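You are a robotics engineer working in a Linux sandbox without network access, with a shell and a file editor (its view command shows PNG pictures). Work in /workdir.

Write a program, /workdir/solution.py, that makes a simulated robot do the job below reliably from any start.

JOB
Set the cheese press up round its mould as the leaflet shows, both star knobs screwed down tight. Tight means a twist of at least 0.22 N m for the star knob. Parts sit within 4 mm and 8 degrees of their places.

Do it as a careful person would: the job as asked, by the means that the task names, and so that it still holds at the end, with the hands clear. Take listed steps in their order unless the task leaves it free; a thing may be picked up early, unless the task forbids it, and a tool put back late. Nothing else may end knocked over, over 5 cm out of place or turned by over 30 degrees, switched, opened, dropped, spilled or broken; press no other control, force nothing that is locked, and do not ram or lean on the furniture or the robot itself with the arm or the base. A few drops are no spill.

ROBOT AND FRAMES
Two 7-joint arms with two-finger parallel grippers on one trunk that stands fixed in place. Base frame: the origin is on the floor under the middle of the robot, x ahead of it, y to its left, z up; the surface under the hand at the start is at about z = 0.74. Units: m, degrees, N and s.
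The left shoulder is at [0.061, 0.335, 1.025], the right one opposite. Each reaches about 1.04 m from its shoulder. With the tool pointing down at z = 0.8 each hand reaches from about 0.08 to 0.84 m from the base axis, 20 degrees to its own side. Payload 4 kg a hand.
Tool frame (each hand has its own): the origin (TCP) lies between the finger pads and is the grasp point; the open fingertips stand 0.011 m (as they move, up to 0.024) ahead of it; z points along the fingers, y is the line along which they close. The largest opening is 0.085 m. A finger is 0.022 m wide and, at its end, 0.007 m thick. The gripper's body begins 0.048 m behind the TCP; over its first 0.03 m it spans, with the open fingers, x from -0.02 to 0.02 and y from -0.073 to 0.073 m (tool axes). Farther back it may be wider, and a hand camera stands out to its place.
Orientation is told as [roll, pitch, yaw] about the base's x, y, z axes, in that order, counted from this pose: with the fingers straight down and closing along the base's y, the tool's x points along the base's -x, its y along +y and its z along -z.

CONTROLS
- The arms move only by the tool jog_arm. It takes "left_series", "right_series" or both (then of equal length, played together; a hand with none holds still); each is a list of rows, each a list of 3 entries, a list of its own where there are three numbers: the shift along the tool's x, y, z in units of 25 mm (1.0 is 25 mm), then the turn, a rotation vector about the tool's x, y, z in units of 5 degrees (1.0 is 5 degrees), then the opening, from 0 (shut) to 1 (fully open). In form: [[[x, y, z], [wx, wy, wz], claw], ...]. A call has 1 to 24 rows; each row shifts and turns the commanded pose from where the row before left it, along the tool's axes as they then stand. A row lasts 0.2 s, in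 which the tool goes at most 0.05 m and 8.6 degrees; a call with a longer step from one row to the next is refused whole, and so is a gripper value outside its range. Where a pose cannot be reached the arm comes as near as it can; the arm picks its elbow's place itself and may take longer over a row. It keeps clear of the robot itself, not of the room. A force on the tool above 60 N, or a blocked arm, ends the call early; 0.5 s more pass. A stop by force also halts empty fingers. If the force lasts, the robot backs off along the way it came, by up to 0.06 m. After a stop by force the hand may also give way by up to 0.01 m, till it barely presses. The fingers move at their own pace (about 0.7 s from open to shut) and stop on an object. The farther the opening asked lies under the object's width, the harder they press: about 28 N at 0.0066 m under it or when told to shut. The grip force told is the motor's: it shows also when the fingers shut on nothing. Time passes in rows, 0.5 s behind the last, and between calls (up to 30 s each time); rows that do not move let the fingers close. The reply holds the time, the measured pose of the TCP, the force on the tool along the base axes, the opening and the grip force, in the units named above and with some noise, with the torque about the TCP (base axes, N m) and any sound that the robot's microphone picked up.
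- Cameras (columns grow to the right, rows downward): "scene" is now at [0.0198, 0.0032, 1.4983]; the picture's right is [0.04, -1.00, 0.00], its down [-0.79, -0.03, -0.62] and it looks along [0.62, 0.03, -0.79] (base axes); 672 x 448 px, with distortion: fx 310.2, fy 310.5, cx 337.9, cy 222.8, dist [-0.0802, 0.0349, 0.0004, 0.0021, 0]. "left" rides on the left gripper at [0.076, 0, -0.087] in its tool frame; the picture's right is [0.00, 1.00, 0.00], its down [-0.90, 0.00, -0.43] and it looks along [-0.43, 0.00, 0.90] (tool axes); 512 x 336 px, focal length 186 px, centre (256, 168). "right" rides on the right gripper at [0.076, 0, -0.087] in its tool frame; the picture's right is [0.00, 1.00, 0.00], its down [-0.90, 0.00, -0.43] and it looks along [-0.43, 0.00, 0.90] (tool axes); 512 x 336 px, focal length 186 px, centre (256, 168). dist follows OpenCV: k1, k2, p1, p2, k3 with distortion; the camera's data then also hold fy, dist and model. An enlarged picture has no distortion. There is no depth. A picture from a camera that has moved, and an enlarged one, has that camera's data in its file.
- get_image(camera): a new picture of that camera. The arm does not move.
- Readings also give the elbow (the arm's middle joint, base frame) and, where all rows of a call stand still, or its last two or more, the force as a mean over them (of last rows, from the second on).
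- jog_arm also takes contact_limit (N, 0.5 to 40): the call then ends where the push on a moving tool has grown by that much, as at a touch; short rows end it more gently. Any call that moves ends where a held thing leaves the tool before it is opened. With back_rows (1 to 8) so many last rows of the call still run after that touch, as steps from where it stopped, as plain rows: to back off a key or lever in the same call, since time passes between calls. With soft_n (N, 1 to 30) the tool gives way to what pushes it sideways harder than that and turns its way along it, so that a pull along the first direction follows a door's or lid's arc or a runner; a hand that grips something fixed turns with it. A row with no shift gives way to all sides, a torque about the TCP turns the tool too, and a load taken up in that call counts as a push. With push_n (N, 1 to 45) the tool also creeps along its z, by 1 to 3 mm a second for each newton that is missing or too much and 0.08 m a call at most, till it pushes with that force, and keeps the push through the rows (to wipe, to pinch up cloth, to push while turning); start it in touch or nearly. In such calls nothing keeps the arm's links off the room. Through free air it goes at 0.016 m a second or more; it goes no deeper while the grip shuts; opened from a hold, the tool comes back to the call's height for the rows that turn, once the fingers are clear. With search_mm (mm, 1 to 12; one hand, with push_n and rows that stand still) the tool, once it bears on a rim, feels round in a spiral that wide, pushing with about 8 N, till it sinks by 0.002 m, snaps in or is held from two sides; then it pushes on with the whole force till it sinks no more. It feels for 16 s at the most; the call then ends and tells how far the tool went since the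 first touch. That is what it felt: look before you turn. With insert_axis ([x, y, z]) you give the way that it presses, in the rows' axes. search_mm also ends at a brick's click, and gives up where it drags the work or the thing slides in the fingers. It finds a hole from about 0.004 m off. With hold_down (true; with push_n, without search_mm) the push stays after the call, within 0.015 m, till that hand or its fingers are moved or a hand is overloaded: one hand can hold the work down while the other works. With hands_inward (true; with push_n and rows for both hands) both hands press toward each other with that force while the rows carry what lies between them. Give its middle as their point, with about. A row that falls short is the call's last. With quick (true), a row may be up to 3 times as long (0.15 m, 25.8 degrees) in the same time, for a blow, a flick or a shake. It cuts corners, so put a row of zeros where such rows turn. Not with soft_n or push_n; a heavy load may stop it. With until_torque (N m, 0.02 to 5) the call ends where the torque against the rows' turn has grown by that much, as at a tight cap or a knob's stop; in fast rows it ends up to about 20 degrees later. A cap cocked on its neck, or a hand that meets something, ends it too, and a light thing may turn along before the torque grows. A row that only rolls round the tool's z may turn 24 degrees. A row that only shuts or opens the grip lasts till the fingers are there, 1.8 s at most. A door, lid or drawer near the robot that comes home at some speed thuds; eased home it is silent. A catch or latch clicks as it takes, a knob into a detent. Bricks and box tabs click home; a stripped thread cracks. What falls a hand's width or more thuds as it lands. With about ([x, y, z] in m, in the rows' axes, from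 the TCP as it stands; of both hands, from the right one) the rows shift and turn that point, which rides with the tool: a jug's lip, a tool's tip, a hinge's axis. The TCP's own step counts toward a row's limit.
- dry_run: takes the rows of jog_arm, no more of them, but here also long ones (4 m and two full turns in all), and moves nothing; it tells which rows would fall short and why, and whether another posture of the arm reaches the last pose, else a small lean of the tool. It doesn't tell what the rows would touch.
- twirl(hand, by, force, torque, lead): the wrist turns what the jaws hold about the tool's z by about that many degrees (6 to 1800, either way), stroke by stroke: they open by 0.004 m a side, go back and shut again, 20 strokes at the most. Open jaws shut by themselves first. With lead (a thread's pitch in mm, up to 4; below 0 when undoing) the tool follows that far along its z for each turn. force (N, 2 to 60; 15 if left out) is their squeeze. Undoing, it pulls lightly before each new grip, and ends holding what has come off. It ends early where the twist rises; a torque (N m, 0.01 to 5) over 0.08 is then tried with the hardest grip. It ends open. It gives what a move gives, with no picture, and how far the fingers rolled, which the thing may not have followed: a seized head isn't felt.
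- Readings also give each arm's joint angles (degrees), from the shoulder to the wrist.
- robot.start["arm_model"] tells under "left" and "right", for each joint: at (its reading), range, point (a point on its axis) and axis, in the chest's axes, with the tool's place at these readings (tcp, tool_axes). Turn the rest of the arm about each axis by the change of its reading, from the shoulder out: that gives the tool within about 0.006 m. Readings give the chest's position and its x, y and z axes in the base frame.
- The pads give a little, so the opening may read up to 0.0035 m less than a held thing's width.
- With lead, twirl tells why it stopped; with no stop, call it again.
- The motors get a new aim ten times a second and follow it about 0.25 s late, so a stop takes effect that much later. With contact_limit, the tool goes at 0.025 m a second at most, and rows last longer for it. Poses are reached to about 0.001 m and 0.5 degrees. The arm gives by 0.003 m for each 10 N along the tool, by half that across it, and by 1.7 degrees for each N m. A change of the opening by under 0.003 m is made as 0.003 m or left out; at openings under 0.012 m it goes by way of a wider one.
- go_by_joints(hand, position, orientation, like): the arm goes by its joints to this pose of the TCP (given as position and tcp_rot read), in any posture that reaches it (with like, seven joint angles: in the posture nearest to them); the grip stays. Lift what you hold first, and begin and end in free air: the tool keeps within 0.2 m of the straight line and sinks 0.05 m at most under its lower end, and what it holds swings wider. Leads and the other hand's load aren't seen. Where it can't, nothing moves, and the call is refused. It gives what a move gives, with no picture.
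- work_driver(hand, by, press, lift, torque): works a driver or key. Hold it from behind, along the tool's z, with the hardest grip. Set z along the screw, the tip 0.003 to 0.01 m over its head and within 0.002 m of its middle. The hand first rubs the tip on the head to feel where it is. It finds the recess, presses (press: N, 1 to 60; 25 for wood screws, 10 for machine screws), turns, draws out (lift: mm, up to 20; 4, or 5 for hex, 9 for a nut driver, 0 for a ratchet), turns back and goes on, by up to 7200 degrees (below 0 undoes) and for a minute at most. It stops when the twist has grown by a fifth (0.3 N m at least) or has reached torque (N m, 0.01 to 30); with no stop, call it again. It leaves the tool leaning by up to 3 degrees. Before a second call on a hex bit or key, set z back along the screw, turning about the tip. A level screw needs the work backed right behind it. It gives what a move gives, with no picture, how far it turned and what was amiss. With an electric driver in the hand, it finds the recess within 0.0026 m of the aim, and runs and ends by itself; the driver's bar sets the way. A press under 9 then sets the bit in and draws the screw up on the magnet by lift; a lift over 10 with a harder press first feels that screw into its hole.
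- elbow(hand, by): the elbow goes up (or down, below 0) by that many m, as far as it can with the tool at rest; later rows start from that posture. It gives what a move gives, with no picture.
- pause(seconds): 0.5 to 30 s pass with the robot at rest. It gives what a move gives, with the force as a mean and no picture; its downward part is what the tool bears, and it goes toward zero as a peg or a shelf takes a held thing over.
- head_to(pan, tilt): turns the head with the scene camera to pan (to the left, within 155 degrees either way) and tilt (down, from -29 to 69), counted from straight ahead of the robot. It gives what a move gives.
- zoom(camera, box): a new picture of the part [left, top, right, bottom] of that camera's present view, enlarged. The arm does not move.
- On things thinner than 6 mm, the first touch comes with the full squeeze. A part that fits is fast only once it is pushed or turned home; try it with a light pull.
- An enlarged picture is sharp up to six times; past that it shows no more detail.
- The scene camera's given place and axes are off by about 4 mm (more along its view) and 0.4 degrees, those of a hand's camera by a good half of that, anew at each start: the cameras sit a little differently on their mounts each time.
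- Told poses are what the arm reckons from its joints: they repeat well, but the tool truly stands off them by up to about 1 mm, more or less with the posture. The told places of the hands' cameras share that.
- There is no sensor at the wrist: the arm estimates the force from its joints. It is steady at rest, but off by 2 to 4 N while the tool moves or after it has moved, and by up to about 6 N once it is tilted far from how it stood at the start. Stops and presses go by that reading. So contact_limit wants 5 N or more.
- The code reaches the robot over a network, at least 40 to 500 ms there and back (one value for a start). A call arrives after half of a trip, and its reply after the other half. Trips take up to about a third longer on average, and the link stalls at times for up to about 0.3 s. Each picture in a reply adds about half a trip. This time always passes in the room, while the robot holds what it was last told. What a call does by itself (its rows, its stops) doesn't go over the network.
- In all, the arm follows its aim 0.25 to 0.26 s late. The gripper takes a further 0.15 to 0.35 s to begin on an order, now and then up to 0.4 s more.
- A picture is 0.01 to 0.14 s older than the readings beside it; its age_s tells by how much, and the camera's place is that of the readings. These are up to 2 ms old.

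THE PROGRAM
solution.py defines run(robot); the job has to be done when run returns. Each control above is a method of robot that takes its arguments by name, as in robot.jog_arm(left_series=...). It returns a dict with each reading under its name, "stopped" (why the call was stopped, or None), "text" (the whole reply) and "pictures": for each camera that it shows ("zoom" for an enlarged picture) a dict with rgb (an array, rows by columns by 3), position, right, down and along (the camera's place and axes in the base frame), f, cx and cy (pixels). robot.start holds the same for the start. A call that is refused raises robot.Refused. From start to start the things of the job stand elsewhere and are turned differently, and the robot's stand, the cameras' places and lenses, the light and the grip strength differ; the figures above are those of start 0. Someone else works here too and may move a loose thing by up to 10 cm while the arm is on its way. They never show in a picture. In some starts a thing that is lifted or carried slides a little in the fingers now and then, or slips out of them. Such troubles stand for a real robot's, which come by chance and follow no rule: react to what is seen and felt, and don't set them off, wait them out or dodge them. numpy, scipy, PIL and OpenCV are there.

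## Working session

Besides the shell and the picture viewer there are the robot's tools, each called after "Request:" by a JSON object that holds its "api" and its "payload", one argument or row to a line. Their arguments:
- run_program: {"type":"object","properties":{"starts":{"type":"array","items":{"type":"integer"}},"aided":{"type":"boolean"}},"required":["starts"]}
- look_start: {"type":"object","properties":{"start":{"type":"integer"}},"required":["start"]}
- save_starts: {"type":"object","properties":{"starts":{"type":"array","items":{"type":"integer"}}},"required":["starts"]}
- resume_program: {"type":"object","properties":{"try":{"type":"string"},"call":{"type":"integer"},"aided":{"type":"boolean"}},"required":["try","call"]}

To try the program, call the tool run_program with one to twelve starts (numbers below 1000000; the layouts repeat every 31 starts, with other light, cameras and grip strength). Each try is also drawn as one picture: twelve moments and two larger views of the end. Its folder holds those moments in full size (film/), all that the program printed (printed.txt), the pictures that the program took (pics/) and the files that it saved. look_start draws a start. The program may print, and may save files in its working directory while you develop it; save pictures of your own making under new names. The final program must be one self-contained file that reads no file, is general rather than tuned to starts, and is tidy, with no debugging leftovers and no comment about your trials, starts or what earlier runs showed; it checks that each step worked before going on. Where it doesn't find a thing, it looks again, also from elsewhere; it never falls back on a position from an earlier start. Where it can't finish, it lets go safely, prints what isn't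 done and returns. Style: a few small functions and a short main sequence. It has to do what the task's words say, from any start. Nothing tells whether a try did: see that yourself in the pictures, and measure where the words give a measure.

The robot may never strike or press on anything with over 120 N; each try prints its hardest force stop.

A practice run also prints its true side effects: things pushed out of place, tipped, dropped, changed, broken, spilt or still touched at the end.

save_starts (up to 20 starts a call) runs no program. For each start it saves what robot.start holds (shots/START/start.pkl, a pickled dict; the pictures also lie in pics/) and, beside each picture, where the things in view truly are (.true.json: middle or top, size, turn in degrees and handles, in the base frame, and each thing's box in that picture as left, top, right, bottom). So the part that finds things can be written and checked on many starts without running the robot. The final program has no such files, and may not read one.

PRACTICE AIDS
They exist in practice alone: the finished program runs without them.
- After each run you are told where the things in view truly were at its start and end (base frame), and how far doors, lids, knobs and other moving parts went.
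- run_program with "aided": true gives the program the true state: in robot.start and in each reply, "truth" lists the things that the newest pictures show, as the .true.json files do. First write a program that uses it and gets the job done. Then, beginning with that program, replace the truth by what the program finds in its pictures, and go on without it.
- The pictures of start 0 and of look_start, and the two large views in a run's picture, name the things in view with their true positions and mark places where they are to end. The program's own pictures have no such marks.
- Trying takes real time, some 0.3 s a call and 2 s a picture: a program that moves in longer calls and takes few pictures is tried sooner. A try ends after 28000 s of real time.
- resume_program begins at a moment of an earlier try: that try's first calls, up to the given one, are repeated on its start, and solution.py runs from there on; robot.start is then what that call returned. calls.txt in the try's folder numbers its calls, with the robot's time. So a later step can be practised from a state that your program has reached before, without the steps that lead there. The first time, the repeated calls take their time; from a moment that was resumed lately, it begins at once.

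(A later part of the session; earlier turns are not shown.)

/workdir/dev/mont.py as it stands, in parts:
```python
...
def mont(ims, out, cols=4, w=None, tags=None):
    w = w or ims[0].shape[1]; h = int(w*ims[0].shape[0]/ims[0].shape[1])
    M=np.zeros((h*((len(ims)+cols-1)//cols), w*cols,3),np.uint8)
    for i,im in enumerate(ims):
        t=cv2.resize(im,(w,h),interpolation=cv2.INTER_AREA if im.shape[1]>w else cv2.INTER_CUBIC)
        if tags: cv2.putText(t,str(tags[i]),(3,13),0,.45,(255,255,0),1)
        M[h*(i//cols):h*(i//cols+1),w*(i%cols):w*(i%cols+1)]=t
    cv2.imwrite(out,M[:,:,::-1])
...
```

View /tmp/m.png

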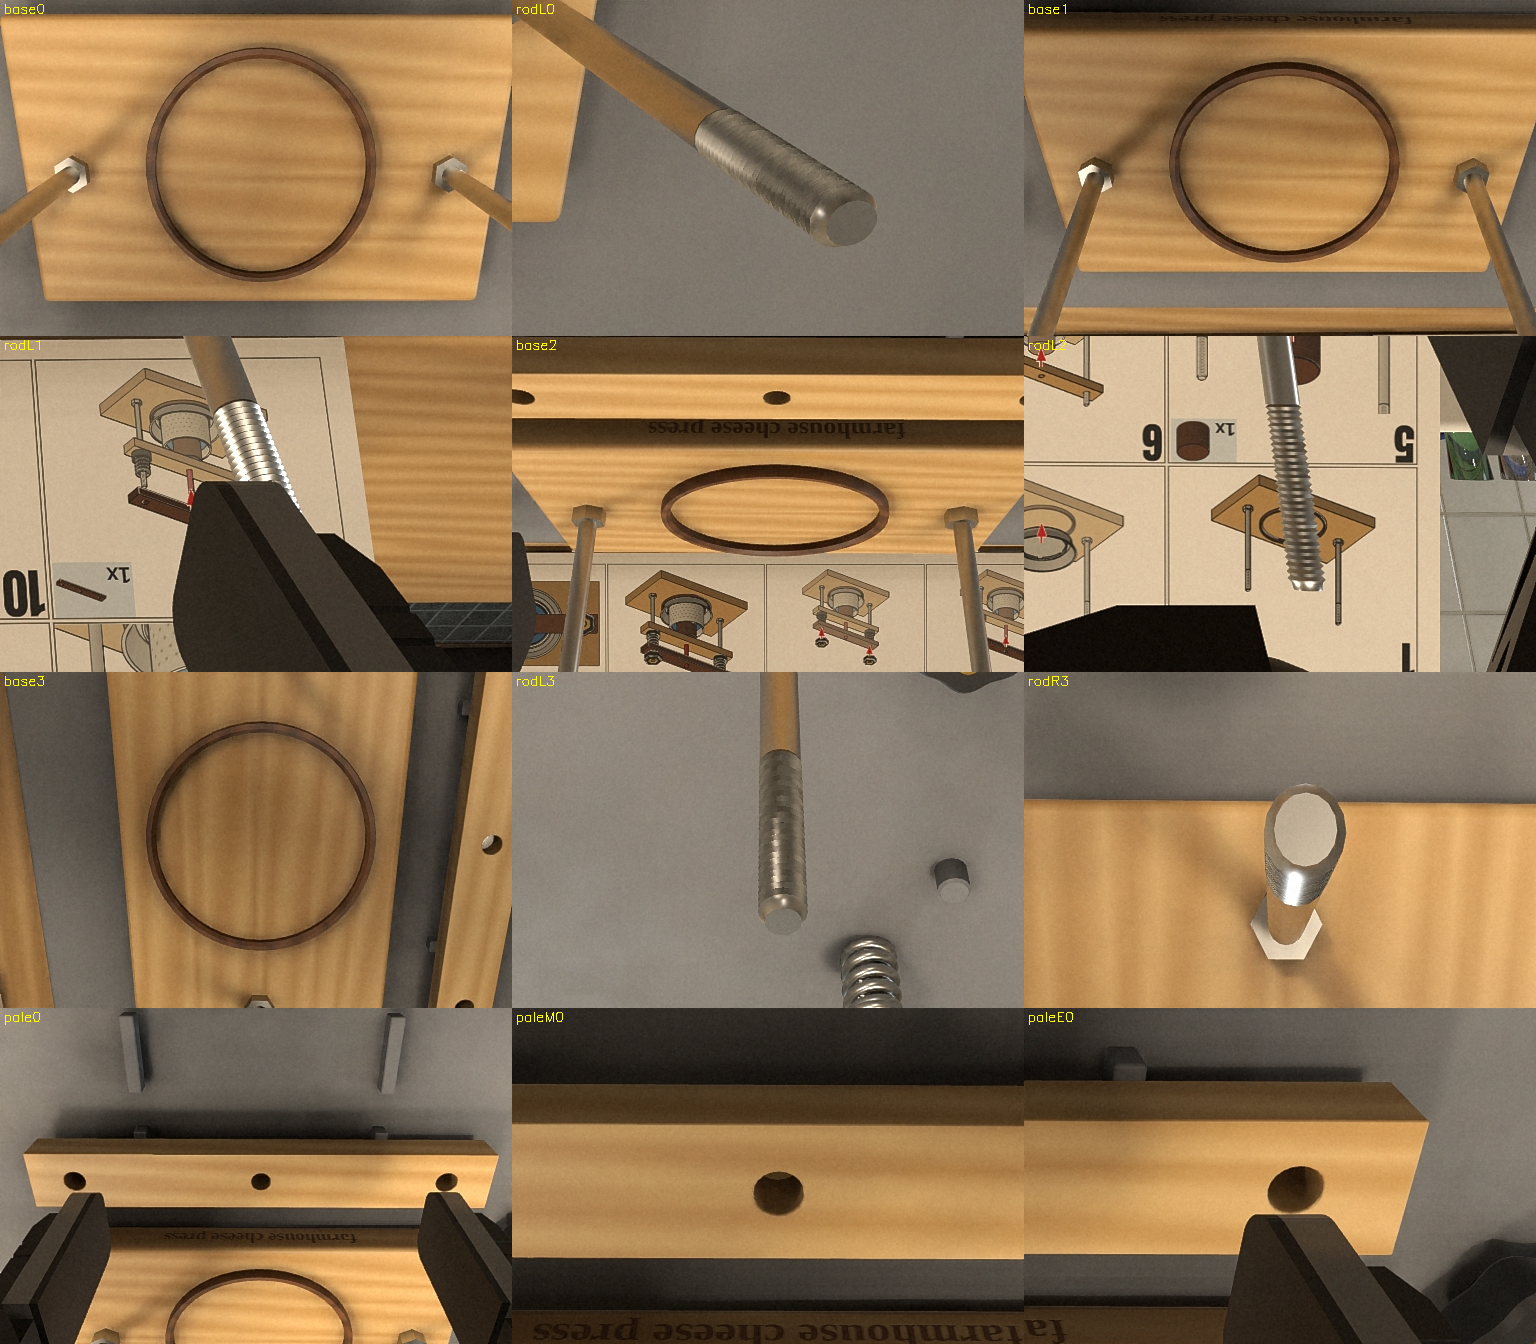

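View /tmp/m2.png

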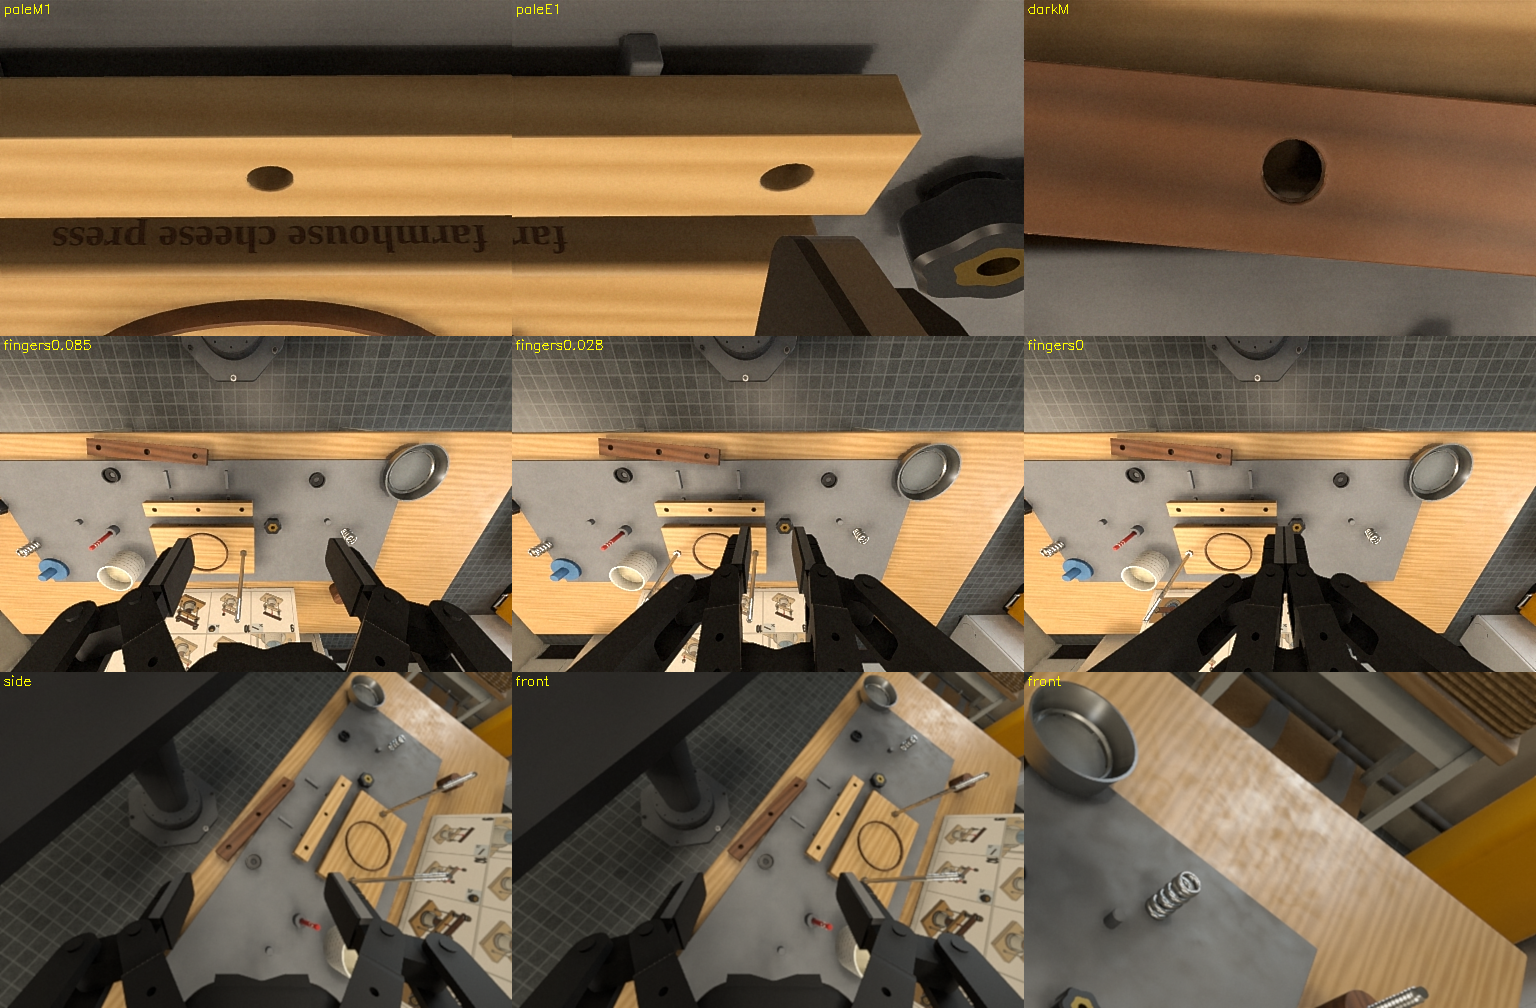

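```bash
cd /workdir; cat > dev/meas.py <<'EOF'
# dev tool: fit poses, camera corrections and dimensions to edges
import numpy as np, pickle, cv2
from scipy.spatial.transform import Rotation as Rot
from scipy.optimize import least_squares
from scipy.ndimage import map_coordinates
def rot(v): return Rot.from_rotvec(v).as_matrix()
class V:
    def __init__(s, d):
        s.d=d; s.pos=np.array(d['position'])*1e3; A=np.array([d['right'],d['down'],d['along']]); u,_,vt=np.linalg.svd(A); s.A=u@vt
        s.f=d['f']; s.c=np.array([d['cx'],d['cy']]); s.rgb=d['rgb']
        g=cv2.GaussianBlur(np.sqrt(s.rgb.astype(np.float32)+8),(0,0),1.0)
        s.gx=cv2.Sobel(g,-1,1,0)/8; s.gy=cv2.Sobel(g,-1,0,1)/8
    def pr(s,P):
        q=(P-s.pos)@s.A.T; return q[...,:2]/q[...,2:]*s.f+s.c-.5
    def resp(s,uv,n):
        m=uv.astype(np.float32); gx=cv2.remap(s.gx,m[...,0],m[...,1],1); gy=cv2.remap(s.gy,m[...,0],m[...,1],1)
        return np.linalg.norm(gx*n[...,:1]+gy*n[...,1:],axis=-1)
    def back(s,uv,z):
        d=np.append((np.array(uv)+.5-s.c)/s.f,1)@s.A; return s.pos+d*(z-s.pos[2])/d[2]
def circ_score(v,c,r,z,th):
    r=np.atleast_1d(r)[:,None]
    P=np.stack([c[0]+r*np.cos(th),c[1]+r*np.sin(th),c[2]+z+0*r*th],-1); T=np.stack([-np.sin(th),np.cos(th),0*th],-1)
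    uv=v.pr(P); t=v.pr(P+T*.01)-uv; t/=np.linalg.norm(t,axis=-1,keepdims=True); n=t[...,::-1]*[1,-1]
    a=v.resp(uv,n); b=v.resp(uv,t)
    return (np.tanh(a/.15)-np.tanh(b/.15)).mean(-1)
TH=np.linspace(0,2*np.pi,180,endpoint=False)
def centre(v,c,r,z,rng=4):
    from scipy.optimize import minimize
    best=max(((circ_score(v,c+[dx,dy,dz],r,z,TH[::3])[0],dx,dy,dz) for dx in np.arange(-rng,rng+.1,.4) for dy in np.arange(-rng,rng+.1,.4) for dz in (-3,-1.5,0,1.5,3)))
    o=minimize(lambda x:-circ_score(v,c+x,r,z,TH)[0],best[1:],method='Nelder-Mead',options=dict(initial_simplex=np.array(best[1:])+np.vstack([np.zeros(3),np.eye(3)*.4])))
    return c+o.x,-o.fun
def sweep(vs,cs,R,Z,n=14):
    M=np.array([sum(circ_score(v,c,R,z,TH) for v,c in zip(vs,cs))/len(vs) for z in Z])
    from scipy.ndimage import maximum_filter
    pk=np.argwhere((M==maximum_filter(M,(9,5)))&(M>.15))
    return sorted([(round(float(M[i,j]),2),round(float(R[j]),1),round(float(Z[i]),1)) for i,j in pk],reverse=True)[:n]
EOF
cat > /tmp/a.py <<'EOF'
import sys; sys.path.insert(0,'dev')
from meas import *
S={s['tag']:s for f in ('runs/004_start0/shots.pkl','runs/005_start0/shots.pkl') for s in pickle.load(open(f,'rb'))}
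for name,tags,c,r,z,H in [('tray',['tray_-20','tray_0','tray_30'],[466,377,750],52,20,20),('cup',['cup_-20','cup_0','cup_30'],[481,211,750],14,10,10),
   ('mould',['mould_0','mould_30'],[680,-195,750],35,50,50),('follower',['follower_0','follower_30'],[698,-375,750],31,7,32),('pusher',['pusher_10','pusher_30'],[777,307,740],19.5,34,34),
   ('ring',['base0','base1','base2','base3'],[635,-10,750],49,22,30)]:
    vs=[V(S[t]) for t in tags]; cs=[]
    if name=='ring':
        for v in vs: print(sweep([v],[np.array(c,float)],np.arange(40,55,.2),np.arange(10,30,.4),4))
        continue
    for v in vs:
        cc,sc=centre(v,np.array(c,float),r,z); cs.append(cc); print(name,np.round(cc-c,1),round(sc,2))
    print('  ',sweep(vs,cs,np.arange(2,r+3,.1),np.arange(-2,H+3,.2)))
EOF
python3 /tmp/a.py
```

```text
tray [3.4 2.1 1.2] 0.71
tray [3.3 2.3 2.3] 0.62
tray [2.1 2.3 3.2] 0.66
   [(0.66, 52.0, 20.0), (0.58, 50.4, 20.0), (0.54, 49.6, 19.2), (0.53, 49.2, 20.8), (0.52, 35.5, 2.8), (0.52, 35.2, 4.6), (0.48, 42.3, 3.8), (0.48, 37.8, 8.8), (0.46, 40.2, 14.8), (0.46, 38.4, 8.0), (0.45, 42.7, 2.0), (0.45, 40.8, 11.4), (0.45, 37.4, 11.0), (0.45, 37.1, 12.6)]
cup [3.7 2.1 2.8] 0.68
cup [3.2 2.5 2.5] 0.67
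cup [3.1 2.8 2.3] 0.62
   [(0.65, 14.0, 10.0), (0.56, 12.7, 10.2), (0.5, 5.6, 4.0), (0.47, 11.5, 9.0), (0.46, 4.5, 3.4), (0.42, 13.5, -0.4), (0.37, 14.8, 1.2), (0.37, 14.6, 3.2), (0.37, 11.2, 4.8), (0.37, 4.2, 2.2), (0.36, 10.8, 11.8), (0.35, 14.4, 5.6), (0.35, 12.3, 8.4), (0.35, 11.0, 7.0)]
mould [ 2.4  2.3 -1.3] 0.79
mould [ 1.5  2.2 -0.1] 0.74
   [(0.79, 33.1, 50.6), (0.77, 35.0, 50.0), (0.64, 31.8, 49.4), (0.53, 31.5, 51.6), (0.46, 35.2, 46.8), (0.4, 30.2, 45.6), (0.39, 34.3, 52.0), (0.39, 27.2, 33.6), (0.38, 35.8, 2.2), (0.38, 28.4, 32.2), (0.38, 26.2, 33.6), (0.37, 35.3, 0.6), (0.37, 34.6, 43.2), (0.37, 32.8, 34.2)]
follower [ 3.9  2.3 -5.2] 0.74
follower [ 3.2  2.  -1.8] 0.64
   [(0.69, 31.0, 7.0), (0.55, 8.8, 33.2), (0.51, 32.7, 3.6), (0.42, 33.9, 2.6), (0.38, 10.0, 32.4), (0.36, 10.5, 8.4), (0.32, 10.2, 6.4), (0.32, 9.8, 7.0), (0.27, 10.6, 29.2), (0.24, 33.7, 12.8), (0.23, 32.3, 18.6), (0.21, 32.0, 16.8), (0.21, 10.2, 1.6), (0.2, 33.0, 23.4)]
pusher [3.  2.  3.1] 0.46
pusher [3.  2.5 2.8] 0.55
   [(0.51, 20.1, 33.6), (0.51, 19.5, 34.0), (0.31, 19.4, -1.2), (0.3, 20.2, 0.2), (0.23, 21.0, 0.6), (0.19, 20.1, 25.0), (0.19, 20.0, 15.2), (0.19, 19.7, 2.2), (0.18, 20.2, 4.4), (0.16, 17.8, 36.6), (0.15, 20.2, 20.2)]
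[(0.52, 47.8, 29.6), (0.5, 47.8, 24.4), (0.49, 47.0, 26.4), (0.49, 46.8, 28.4)]
[(0.55, 47.6, 29.6), (0.48, 46.0, 29.6), (0.44, 47.4, 23.6), (0.43, 51.6, 28.8)]
[(0.45, 48.2, 28.0), (0.43, 43.4, 29.2), (0.41, 50.6, 29.2), (0.41, 45.4, 29.6)]
[(0.54, 46.6, 24.8), (0.54, 46.0, 29.6), (0.53, 49.4, 24.8), (0.52, 50.2, 19.6)]
```

```bash
cd /workdir; cat > /tmp/a.py <<'EOF'
import sys; sys.path.insert(0,'dev')
from meas import *
S={s['tag']:s for f in ('runs/004_start0/shots.pkl','runs/005_start0/shots.pkl') for s in pickle.load(open(f,'rb'))}
def VV(t):
    v=V(S[t]); R=S[t]['poses']['left'][1]; v.pos=v.pos+R@np.array([3.3,-2.3,2.5]); return v
def tri(*obs):
    A=np.zeros((3,3)); b=np.zeros(3)
    for t,uv in obs:
        v=VV(t); d=np.append((np.array(uv)+.5-v.c)/v.f,1)@v.A; d/=np.linalg.norm(d); M=np.eye(3)-np.outer(d,d); A+=M; b+=M@v.pos
    return np.round(np.linalg.solve(A,b)-[635,-10,750],1)
print('rodL tip',tri(('rodL0',(851-512,222)),('rodL3',(783-512,920-672)),('rodL2',(1306-1024,589-336))))
print('thread start',tri(('rodL0',(705-512,124)),('rodL3',(781-512,757-672)),('rodL2',(1283-1024,406-336))))
print('nut L top',tri(('base0',(450,174)),('base1',(1471-1024,172)),('base2',(961-512,513-336))))
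print('nut R top',tri(('base0',(71,174)),('base1',(1095-1024,172)),('base2',(589-512,513-336))))
print('plate far L',tri(('base0',(476,300)),('base1',(1487-1024,271))))
print('plate far R',tri(('base0',(45,300)),('base1',(1080-1024,271))))
v=VV('rodR3'); print('rodR',v.back((1305-1024,829-672),918)-[635,-10,750], v.back((1274-1024,829-672),918)-v.back((1336-1024,829-672),918))
vs=[VV(t) for t in ('base0','base1','base2','base3')]
print(sweep(vs,[np.array([635,-10,750.])]*4,np.arange(40,55,.1),np.arange(10,30,.2),8))
for t,z,pts in [('paleM0',772,[(754-512,1194-1008),(804-512,1194-1008)]),('paleE0',772,[(1268-1024,1190-1008),(1324-1024,1190-1008)]),('pale0',772,[(75,1181-1008),(261,1181-1008),(446,1181-1008),(24,146),(498,147)]),('darkM',758,[(1263-1024,171),(1323-1024,171)])]:
    v=VV(t); print(t,[np.round(v.back(p,z),1) for p in pts])
for t,c,z in [('knob_-20',[575,132,750],19),('spring_-20',[598,289,750],28),('cup_-20',[481,211,750],10),('tray_-20',[466,377,750],20)]:
    v=VV(t)
    pts={'knob_-20':[(176,176),(357,176),(244,176),(287,176),(217,176),(314,176),(266,95),(266,256)],'spring_-20':[(199,185),(351,185),(229,185),(321,185)],'cup_-20':[(176,180),(369,180),(187,180),(358,180),(195,180),(350,180)],'tray_-20':[(107,168),(416,168)]}[t]
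    print(t,np.round(v.pos-c,1),[np.round(v.back(p,c[2]+z)-c,1)[:2].tolist() for p in pts])
v=VV('tray_-20'); print([np.round(v.back((u,170),753)-[466,377,750],1)[:2].tolist() for u in (145,158,164,360,366,378)])
v=VV('cup_-20'); print([np.round(v.back((u,180),754)-[481,211,750],1)[:2].tolist() for u in (236,242,301,307)])
ims=[cv2.resize(S[t]['rgb'][y:y+168,x:x+256],(768,504),interpolation=cv2.INTER_CUBIC) for t,x,y in [('tray_30',110,40),('spring_30',150,160),('spring_30',150,30),('rodL2',150,100)]]
cv2.imwrite('/tmp/m.png',np.vstack([np.hstack(ims[:2]),np.hstack(ims[2:])])[:,:,::-1])
EOF
python3 /tmp/a.py
```

```text
rodL tip [  0.6  82.7 167.5]
thread start [ -0.3  81.4 132. ]
nut L top [-0.2 82.8 21. ]
nut R top [ -0.7 -83.3  22.5]
plate far L [ 61.9 105.6  17.6]
plate far R [  60.9 -105.3   19.5]
rodR [  0.80571302 -84.40301884 168.        ] [6.05444511 0.0379103  0.        ]
[(0.5, 50.5, 20.4), (0.5, 48.3, 25.6), (0.49, 50.1, 23.2), (0.49, 50.0, 25.2), (0.49, 48.0, 26.6), (0.49, 47.3, 25.8), (0.49, 46.8, 25.8), (0.49, 46.5, 23.4)]
paleM0 [array([533.4, -14.4, 772. ]), array([533.3,  -5.7, 772. ])]
paleE0 [array([533.1,  67.6, 772. ]), array([533.1,  77.4, 772. ])]
pale0 [array([533.3, -92.8, 772. ]), array([532.7,  -9.9, 772. ]), array([532.2,  72.2, 772. ]), array([ 519.5, -112.5,  772. ]), array([518.7,  92. , 772. ])]
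darkM [array([428.6, -92.4, 758. ]), array([428.7, -82.5, 758. ])]
knob_-20 [ -2.2   6.3 244.4] [[-0.9, -18.2], [0.0, 18.0], [-0.5, -4.5], [-0.3, 4.1], [-0.7, -10.0], [-0.2, 9.5], [-16.4, 0.2], [15.6, -0.4]]
spring_-20 [ -1.7  -2.  185.6] [[-0.0, -10.7], [-0.0, 10.8], [-0.0, -6.4], [-0.0, 6.5]]
cup_-20 [ -1.2  -2.  174.4] [[-0.4, -14.2], [-0.4, 14.1], [-0.4, -12.6], [-0.4, 12.5], [-0.4, -11.4], [-0.4, 11.4]]
tray_-20 [ -1.6  -0.6 220.6] [[-2.3, -52.8], [-2.1, 52.2]]
[[-1.6, -43.2], [-1.6, -38.4], [-1.6, -36.2], [-1.5, 36.1], [-1.5, 38.3], [-1.5, 42.7]]
[[-0.4, -5.5], [-0.4, -4.6], [-0.4, 4.4], [-0.4, 5.3]]
```

View /tmp/m.png

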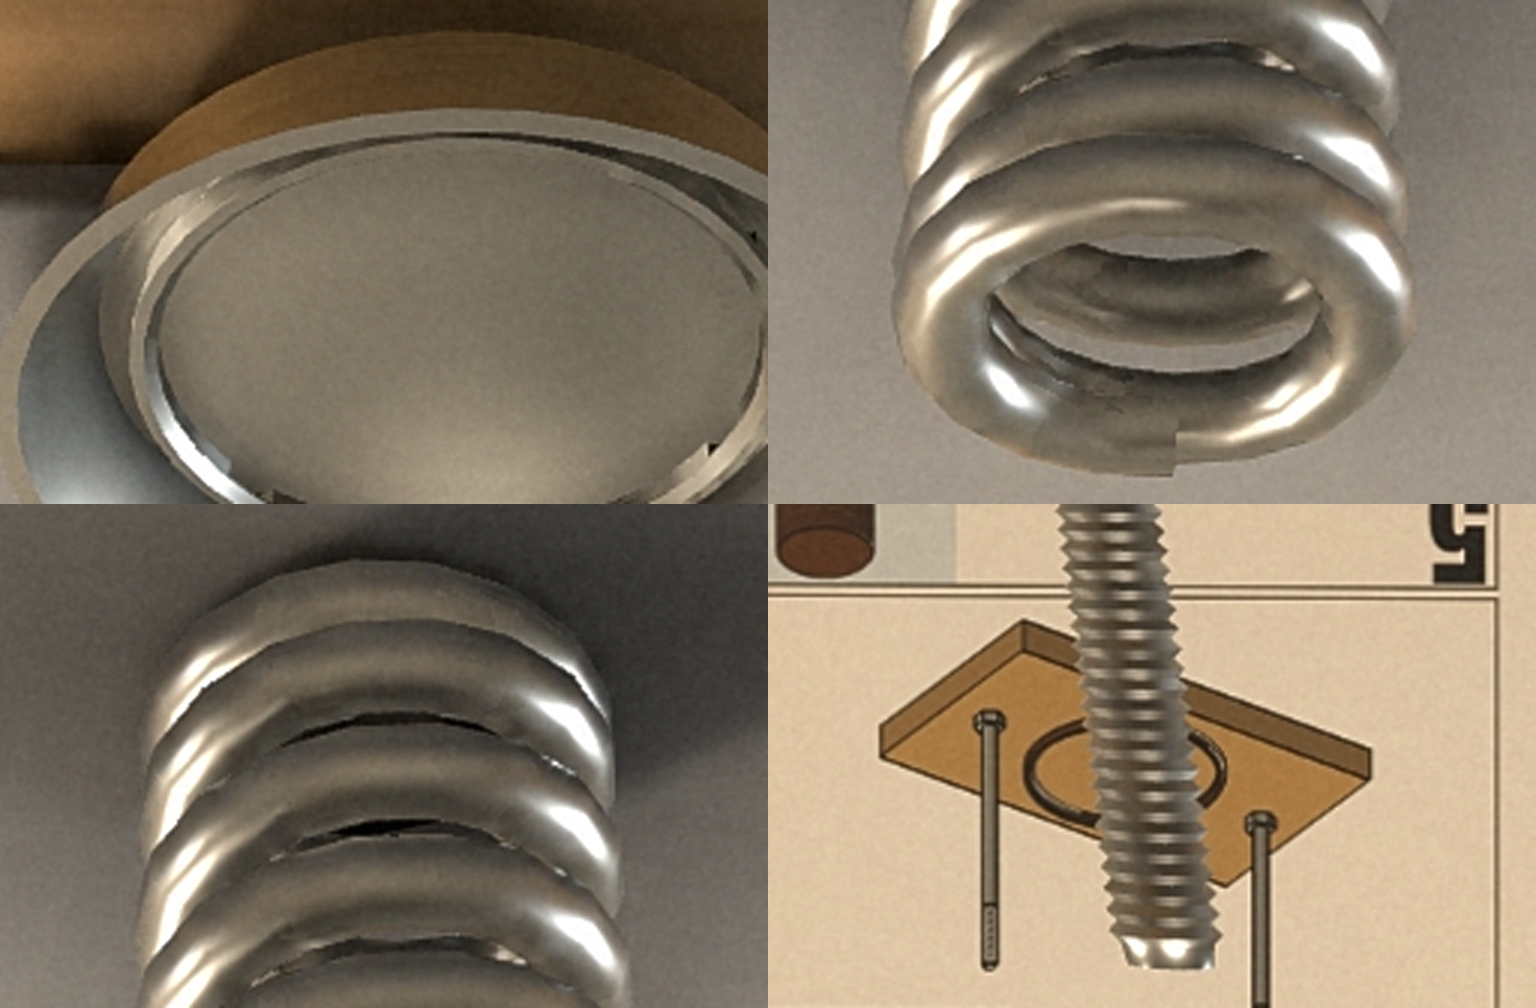

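```bash
cd /workdir; cat > dev/a_geom.py <<'EOF'
"""Assembles the cheese press. Lengths are in mm, angles in degrees, poses are 4x4 matrices."""
from dataclasses import dataclass, field
from itertools import product

import cv2
import numpy as np
from scipy.spatial.transform import Rotation

X, Y, Z = np.eye(3)


# ---------------------------------------------------------------- poses

def unit(v):
    return v / np.maximum(np.linalg.norm(v, axis=-1, keepdims=True), 1e-9)


def frame(at=(0, 0, 0), axes=np.eye(3)):
    pose = np.eye(4)
    pose[:3, :3], pose[:3, 3] = axes, at
    return pose


def turn(vector):
    return frame(axes=Rotation.from_rotvec(vector, degrees=True).as_matrix())


def turn_of(pose):
    return Rotation.from_matrix(pose[:3, :3]).as_rotvec(degrees=True)


def inv(pose):
    return frame(-pose[:3, 3] @ pose[:3, :3], pose[:3, :3].T)


def apply(pose, points):
    return np.asarray(points, float) @ pose[:3, :3].T + pose[:3, 3]


def nudged(pose, shift=(0, 0, 0), vector=(0, 0, 0)):
    """The pose shifted, and turned about its own origin, along the outer axes."""
    return frame(pose[:3, 3] + shift, turn(vector)[:3, :3] @ pose[:3, :3])


def angle(a, b):
    return np.degrees(np.arccos(np.clip(unit(a) @ unit(b), -1, 1)))


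def heading(v):
    return np.degrees(np.arctan2(v[1], v[0]))


# ---------------------------------------------------------------- shapes

@dataclass
class Shape:
    """Edges are rows of (point, tangent, radius): with a radius, the outline of a round bar."""
    edges: np.ndarray
    distance: callable

    def __add__(self, other):
        return Shape(np.vstack([self.edges, other.edges]),
                     lambda p: np.minimum(self.distance(p), other.distance(p)))

    def placed(self, pose):
        edges = np.c_[apply(pose, self.edges[:, :3]), self.edges[:, 3:6] @ pose[:3, :3].T, self.edges[:, 6]]
        back = inv(pose)
        return Shape(edges, lambda p: self.distance(apply(back, p)))


def path(points, radius=0):
    middles, tangents = (points[1:] + points[:-1]) / 2, unit(np.diff(points, axis=0))
    return np.vstack([np.c_[middles, tangents, np.full(len(middles), r)] for r in {radius, -radius}])


def line(a, b, radius=0, step=3):
    return path(np.linspace(a, b, 2 + int(np.linalg.norm(np.subtract(a, b)) / step)), radius)


def circle(radius, z, x=0, wave=lambda a: 1):
    a = np.radians(np.arange(-.5, 360))
    rows = path(np.c_[x + radius * wave(a) * np.cos(a), radius * wave(a) * np.sin(a), np.full(len(a), z)])
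    return rows[::12 if radius < 7 else 6 if radius < 25 else 4]


def revolved(profile, wave=lambda a: 1):
    """A solid turned from a closed (radius, height) profile that runs outward along its underside first."""
    corners = np.array(profile, float)
    low = np.array([-4, corners[:, 1].min() - 4])
    high = corners.max(0) + 4
    mask = np.zeros(((high - low) * 8).astype(int)[::-1] + 1, np.uint8)
    drawn = np.where([True, False] & (corners == 0), low, corners)
    cv2.fillPoly(mask, [np.round((drawn - low) * 8).astype(np.int32)], 1)
    table = (cv2.distanceTransform(1 - mask, cv2.DIST_L2, 5) - cv2.distanceTransform(mask, cv2.DIST_L2, 5)) / 8

    def distance(p):
        r, z = np.hypot(p[..., 0], p[..., 1]) / wave(np.arctan2(p[..., 1], p[..., 0])), p[..., 2]
        near_r, near_z = np.minimum(r, high[0] - .2), np.clip(z, low[1], high[1] - .2)
        inner = table[((near_z - low[1]) * 8 + .5).astype(int), ((near_r - low[0]) * 8 + .5).astype(int)]
        return inner + np.hypot(r - near_r, z - near_z)

    edges = [circle(r, z, wave=wave) for r, z in corners if r > 0]
    edges += [line((0, 0, z0), (0, 0, z1), r0, 1.5) for (r0, z0), (r1, z1) in zip(corners, corners[1:])
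              if r0 == r1 and z1 > z0 + 4 and wave(0) == 1]
    return Shape(np.vstack(edges), distance)


def box(size, rounding=0):
    half = np.array(size) / 2
    corners = np.array(list(product((-1, 1), repeat=3))) * (half - rounding)
    edges = [line(a, b, rounding, 3 if np.abs(a - b).sum() < 40 else 6) for a, b in product(corners, corners)
             if (a != b).sum() == 1 and a.sum() < b.sum()]

    def distance(p):
        out = np.abs(p) - half + rounding
        return np.linalg.norm(np.maximum(out, 0), axis=-1) + np.minimum(out.max(-1), 0) - rounding

    return Shape(np.vstack(edges), distance)


def with_edges(shape, *edges):
    return Shape(np.vstack([shape.edges, *edges]), shape.distance)


def coil(radius, wire, turns, heights):
    """A spring whose wire is at the given heights after the given numbers of turns."""
    t = np.linspace(0, turns[-1], int(24 * turns[-1]) + 1)
    points = np.c_[radius * np.cos(2 * np.pi * t), radius * np.sin(2 * np.pi * t), np.interp(t, turns, heights)]

    def distance(p):
        laps = np.arctan2(p[..., 1], p[..., 0])[..., None] / (2 * np.pi) % 1 + np.arange(np.ceil(turns[-1]))
        gap = np.abs(np.interp(laps, turns, heights) - p[..., 2:]).min(-1)
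        return np.hypot(np.hypot(p[..., 0], p[..., 1]) - radius, gap) - wire

    return Shape(path(points, wire), distance)
EOF
cat > dev/b_view.py <<'EOF'


# ---------------------------------------------------------------- pictures

class View:
    """A picture with the pose of its camera, and whatever may stand in front of the things sought."""

    def __init__(self, picture, pose, screen=None):
        self.rgb, self.pose, self.screen = picture["rgb"], pose, screen
        self.f, self.centre = picture["f"], np.array([picture["cx"], picture["cy"]]) - .5
        tone = cv2.GaussianBlur(np.sqrt(self.rgb.astype(np.float32) + 8), (0, 0), 1)
        self.slope = [cv2.Sobel(tone, -1, 1, 0) / 8, cv2.Sobel(tone, -1, 0, 1) / 8]
        self.lines = self.thin_lines()

    def thin_lines(self):
        """For each pixel on an edge, the cosine and sine of twice its direction, times its clearness."""
        gx, gy = self.slope
        both = np.dstack([(gx * gx - gy * gy).sum(2), 2 * (gx * gy).sum(2)])
        power = np.linalg.norm(both, axis=2)
        way = np.arctan2(both[..., 1], both[..., 0]) / 2
        step = np.dstack([np.cos(way), np.sin(way)])
        grid = np.dstack(np.meshgrid(np.arange(power.shape[1]), np.arange(power.shape[0])))
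        ridge = (power >= sample(power, grid + step)) & (power > sample(power, grid - step))
        floor = .02 + 6 * np.percentile(power, 35)
        return (both * (ridge / (power + floor))[..., None]).astype(np.float32)

    def project(self, points):
        q = apply(inv(self.pose), points)
        return q[..., :2] / np.maximum(q[..., 2:], 1) * self.f + self.centre

    def scale(self, point):
        """Pixels for each mm at that point."""
        return self.f / apply(inv(self.pose), point)[2]

    def on_level(self, pixels, z):
        rays = np.insert((np.asarray(pixels) - self.centre) / self.f, 2, 1, axis=-1) @ self.pose[:3, :3].T
        return self.pose[:3, 3] + rays * (z - self.pose[2, 3]) / rays[..., 2:]

    def outline(self, shape, pose):
        """The shape's edge points that show in this picture, with their pixels and their normals there."""
        eye = apply(inv(pose), self.pose[:3, 3])
        points, tangents, radii = shape.edges[:, :3], shape.edges[:, 3:6], shape.edges[:, 6:]
        sight = eye - points
        side = unit(np.cross(tangents, sight))
        toward = np.cross(side, tangents)
        share = radii / np.maximum((toward * sight).sum(1, keepdims=True), 1.01 * np.abs(radii) + 1e-9)
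        points = points + radii * (side * np.sqrt(1 - share ** 2) + toward * share)
        pixels = self.project(apply(pose, points))
        keep = ((pixels > 3) & (pixels < np.array(self.rgb.shape[1::-1]) - 4)).all(1)
        points, tangents, pixels = points[keep], tangents[keep], pixels[keep]
        rays = points[:, None] + unit(eye - points)[:, None] * np.geomspace(1, 110, 34)[:, None]
        keep = shape.distance(rays).min(1, initial=9) > -.25
        if self.screen:
            keep[keep] = self.screen(apply(pose, rays[keep])).min(1, initial=9) > .3
        points, pixels = points[keep], pixels[keep]
        along = unit(self.project(apply(pose, points + .1 * tangents[keep])) - pixels)
        return apply(pose, points), pixels, along[:, ::-1] * (1, -1)

    def nearest_edges(self, pixels, normals, reach):
        """How far along each normal the best edge lies, and how clear it is."""
        steps = np.arange(-np.ceil(reach) - 1, np.ceil(reach) + 2)
        spots = pixels[:, None] + normals[:, None] * steps[:, None]
        along = normals[:, None, ::-1] * (1, -1)
        gx, gy = (sum(sample(g, spots + k * along) for k in (-2, 0, 2)) / 3 for g in self.slope)
        nx, ny = normals[:, None, :1], normals[:, None, 1:]
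        across = np.linalg.norm(gx * nx + gy * ny, axis=2)
        slanted = np.linalg.norm(gx * ny - gy * nx, axis=2)[:, 1:-1]
        before, here, after = across[:, :-2], across[:, 1:-1], across[:, 2:]
        peak = (here >= before) & (here > after) & (here > 2 * slanted)
        offset = steps[1:-1] + np.where(peak, (before - after) / np.minimum(before - 2 * here + after, -1e-9) / 2, 0)
        clear = peak * here ** 2 / (here ** 2 + .15 ** 2)
        best = np.arange(len(pixels)), (clear * np.exp(-(offset / reach) ** 2)).argmax(1)
        return offset[best], clear[best]


def sample(image, spots):
    spots = spots.astype(np.float32)
    return cv2.remap(image, spots[..., 0], spots[..., 1], cv2.INTER_LINEAR)
EOF
cat > dev/fitdims.py <<'EOF'
import pickle
from scipy.optimize import least_squares
exec(open('/workdir/dev/a_geom.py').read()); exec(open('/workdir/dev/b_view.py').read())
def campose(d):
    u,_,vt=np.linalg.svd(np.array([d['right'],d['down'],d['along']]).T); return frame(np.array(d['position'])*1e3,u@vt)
def draw(v,shape,pose,col=(0,255,0),k=2):
    im=cv2.resize(v.rgb,None,fx=k,fy=k,interpolation=cv2.INTER_CUBIC)
    for u in v.outline(shape,pose)[1]: cv2.circle(im,tuple(np.round((u+.5)*k-.5).astype(int).tolist()),1,col,-1)
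    return im
def fit(build,x0,views,reaches,sig):
    """build(x) -> list of (shape,pose,campose) per view; point-to-tangent residuals through nearest outline samples"""
    x=np.array(x0,float)
    for reach in reaches:
        def outl(x):
            out=[]
            for v,(sh,po,cp) in zip(views,build(x)):
                v.pose=cp; out.append(v.outline(sh,po))
            return out
        O=outl(x); res=[];W=[]
        for v,(P,uv,n) in zip(views,O):
            if not len(P): continue
            sc=v.scale(P.mean(0)); rc=max(reach*sc,1.5); o,c=v.nearest_edges(uv,n,rc); res.append(o); W.append(c/(1+(o/(.4*rc))**2)**2)
        res=np.concatenate(res);W=np.concatenate(W); J=[]
        for i in range(len(x)):
            e=np.zeros(len(x)); e[i]=.02; col=[]
            for (P,uv,n),(P2,uv2,n2) in zip(O,outl(x+e)):
                if not len(P): continue
                d=np.linalg.norm(uv[:,None]-uv2[None],axis=2); j=d.argmin(1); col.append(np.where(d.min(1)<.6,((uv2[j]-uv)*n).sum(1)/.02,0))
            J.append(np.concatenate(col))
        J=np.array(J).T; H=J.T@(J*W[:,None])+np.diag(1/np.array(sig,float)**2)
        x=x+np.linalg.solve(H,J.T@(W*res)-(x-x0)/np.array(sig,float)**2)
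    build(x)
    return x,np.sqrt(np.diag(np.linalg.inv(H))),np.sqrt((W*res**2).sum()/W.sum()),W.mean()
def toolpose(d,h=None):
    p,R=d['poses'][h or d['cam']]; return frame(p*1e3,R)
EOF
cat > /tmp/a.py <<'EOF'
exec(open('/workdir/dev/fitdims.py').read())
np.set_printoptions(precision=2,suppress=True,linewidth=160)
S={s['tag']:s for f in ('runs/004_start0/shots.pkl','runs/005_start0/shots.pkl') for s in pickle.load(open(f,'rb'))}
tags=['base0','base1','base2','base3','rodL0','rodL2','rodL3','rodR3','rodR0','rodR2']
views=[View(S[t],campose(S[t])) for t in tags]
def base(t,ri,ro,rh,a,rr,rt,rd):
    s=box((210,124,t),rd).placed(frame((0,0,t/2)))+revolved([(ri,t),(ro,t),(ro,rh),(ri,rh)])
    for k in (-1,1): s=s+revolved([(0,t+6),(rr,t+6),(rr,166.8),(rt,168),(0,168)]).placed(frame((k*a,0,0)))
    return s
def build(x):
    sh=base(*x[10:]); po=frame(np.array([635,-10,750])+x[6:9])@turn(Z*(90+x[9]))
    out=[]
    for t in tags:
        T=toolpose(S[t]); cam=inv(T)@campose(S[t]); out.append((sh,po,T@nudged(cam,x[:3],x[3:6])))
    return out
x0=[3.3,-2.3,2.5,0,0,0, 0,0,0,0, 18,46.5,50,23,82,4,3,2]
x,sd,rms,w=fit(build,x0,views,[3,3,2,2,1.5,1,1,.7,.5,.5],[3]*3+[.3]*3+[1,1,1,1]+[2]*8)
print(x,sd,rms,w,sep='\n')
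B=build(x); ims=[]
for v,(sh,po,cp) in zip(views,B): v.pose=cp; ims.append(draw(v,sh,po))
sys=__import__('sys'); sys.path.insert(0,'dev'); from mont import mont
mont([ims[i] for i in (0,1,2,4,6,7)],'/tmp/m.png',2,800)
EOF
time python3 /tmp/a.py
```

```text
[ 3.45 -1.89  1.39 -0.24 -0.19  0.13 -0.08  1.03  2.17 -0.18 19.28 46.22 50.26 23.63 82.38  3.9   2.97  0.47]
[0.06 0.05 0.15 0.01 0.01 0.01 0.03 0.03 0.12 0.01 0.08 0.03 0.04 0.09 0.04 0.01 0.03 0.03]
0.40392001832923485
0.36892293549911326
real	0m15.756s
user	0m16.057s
sys	0m0.815s
```

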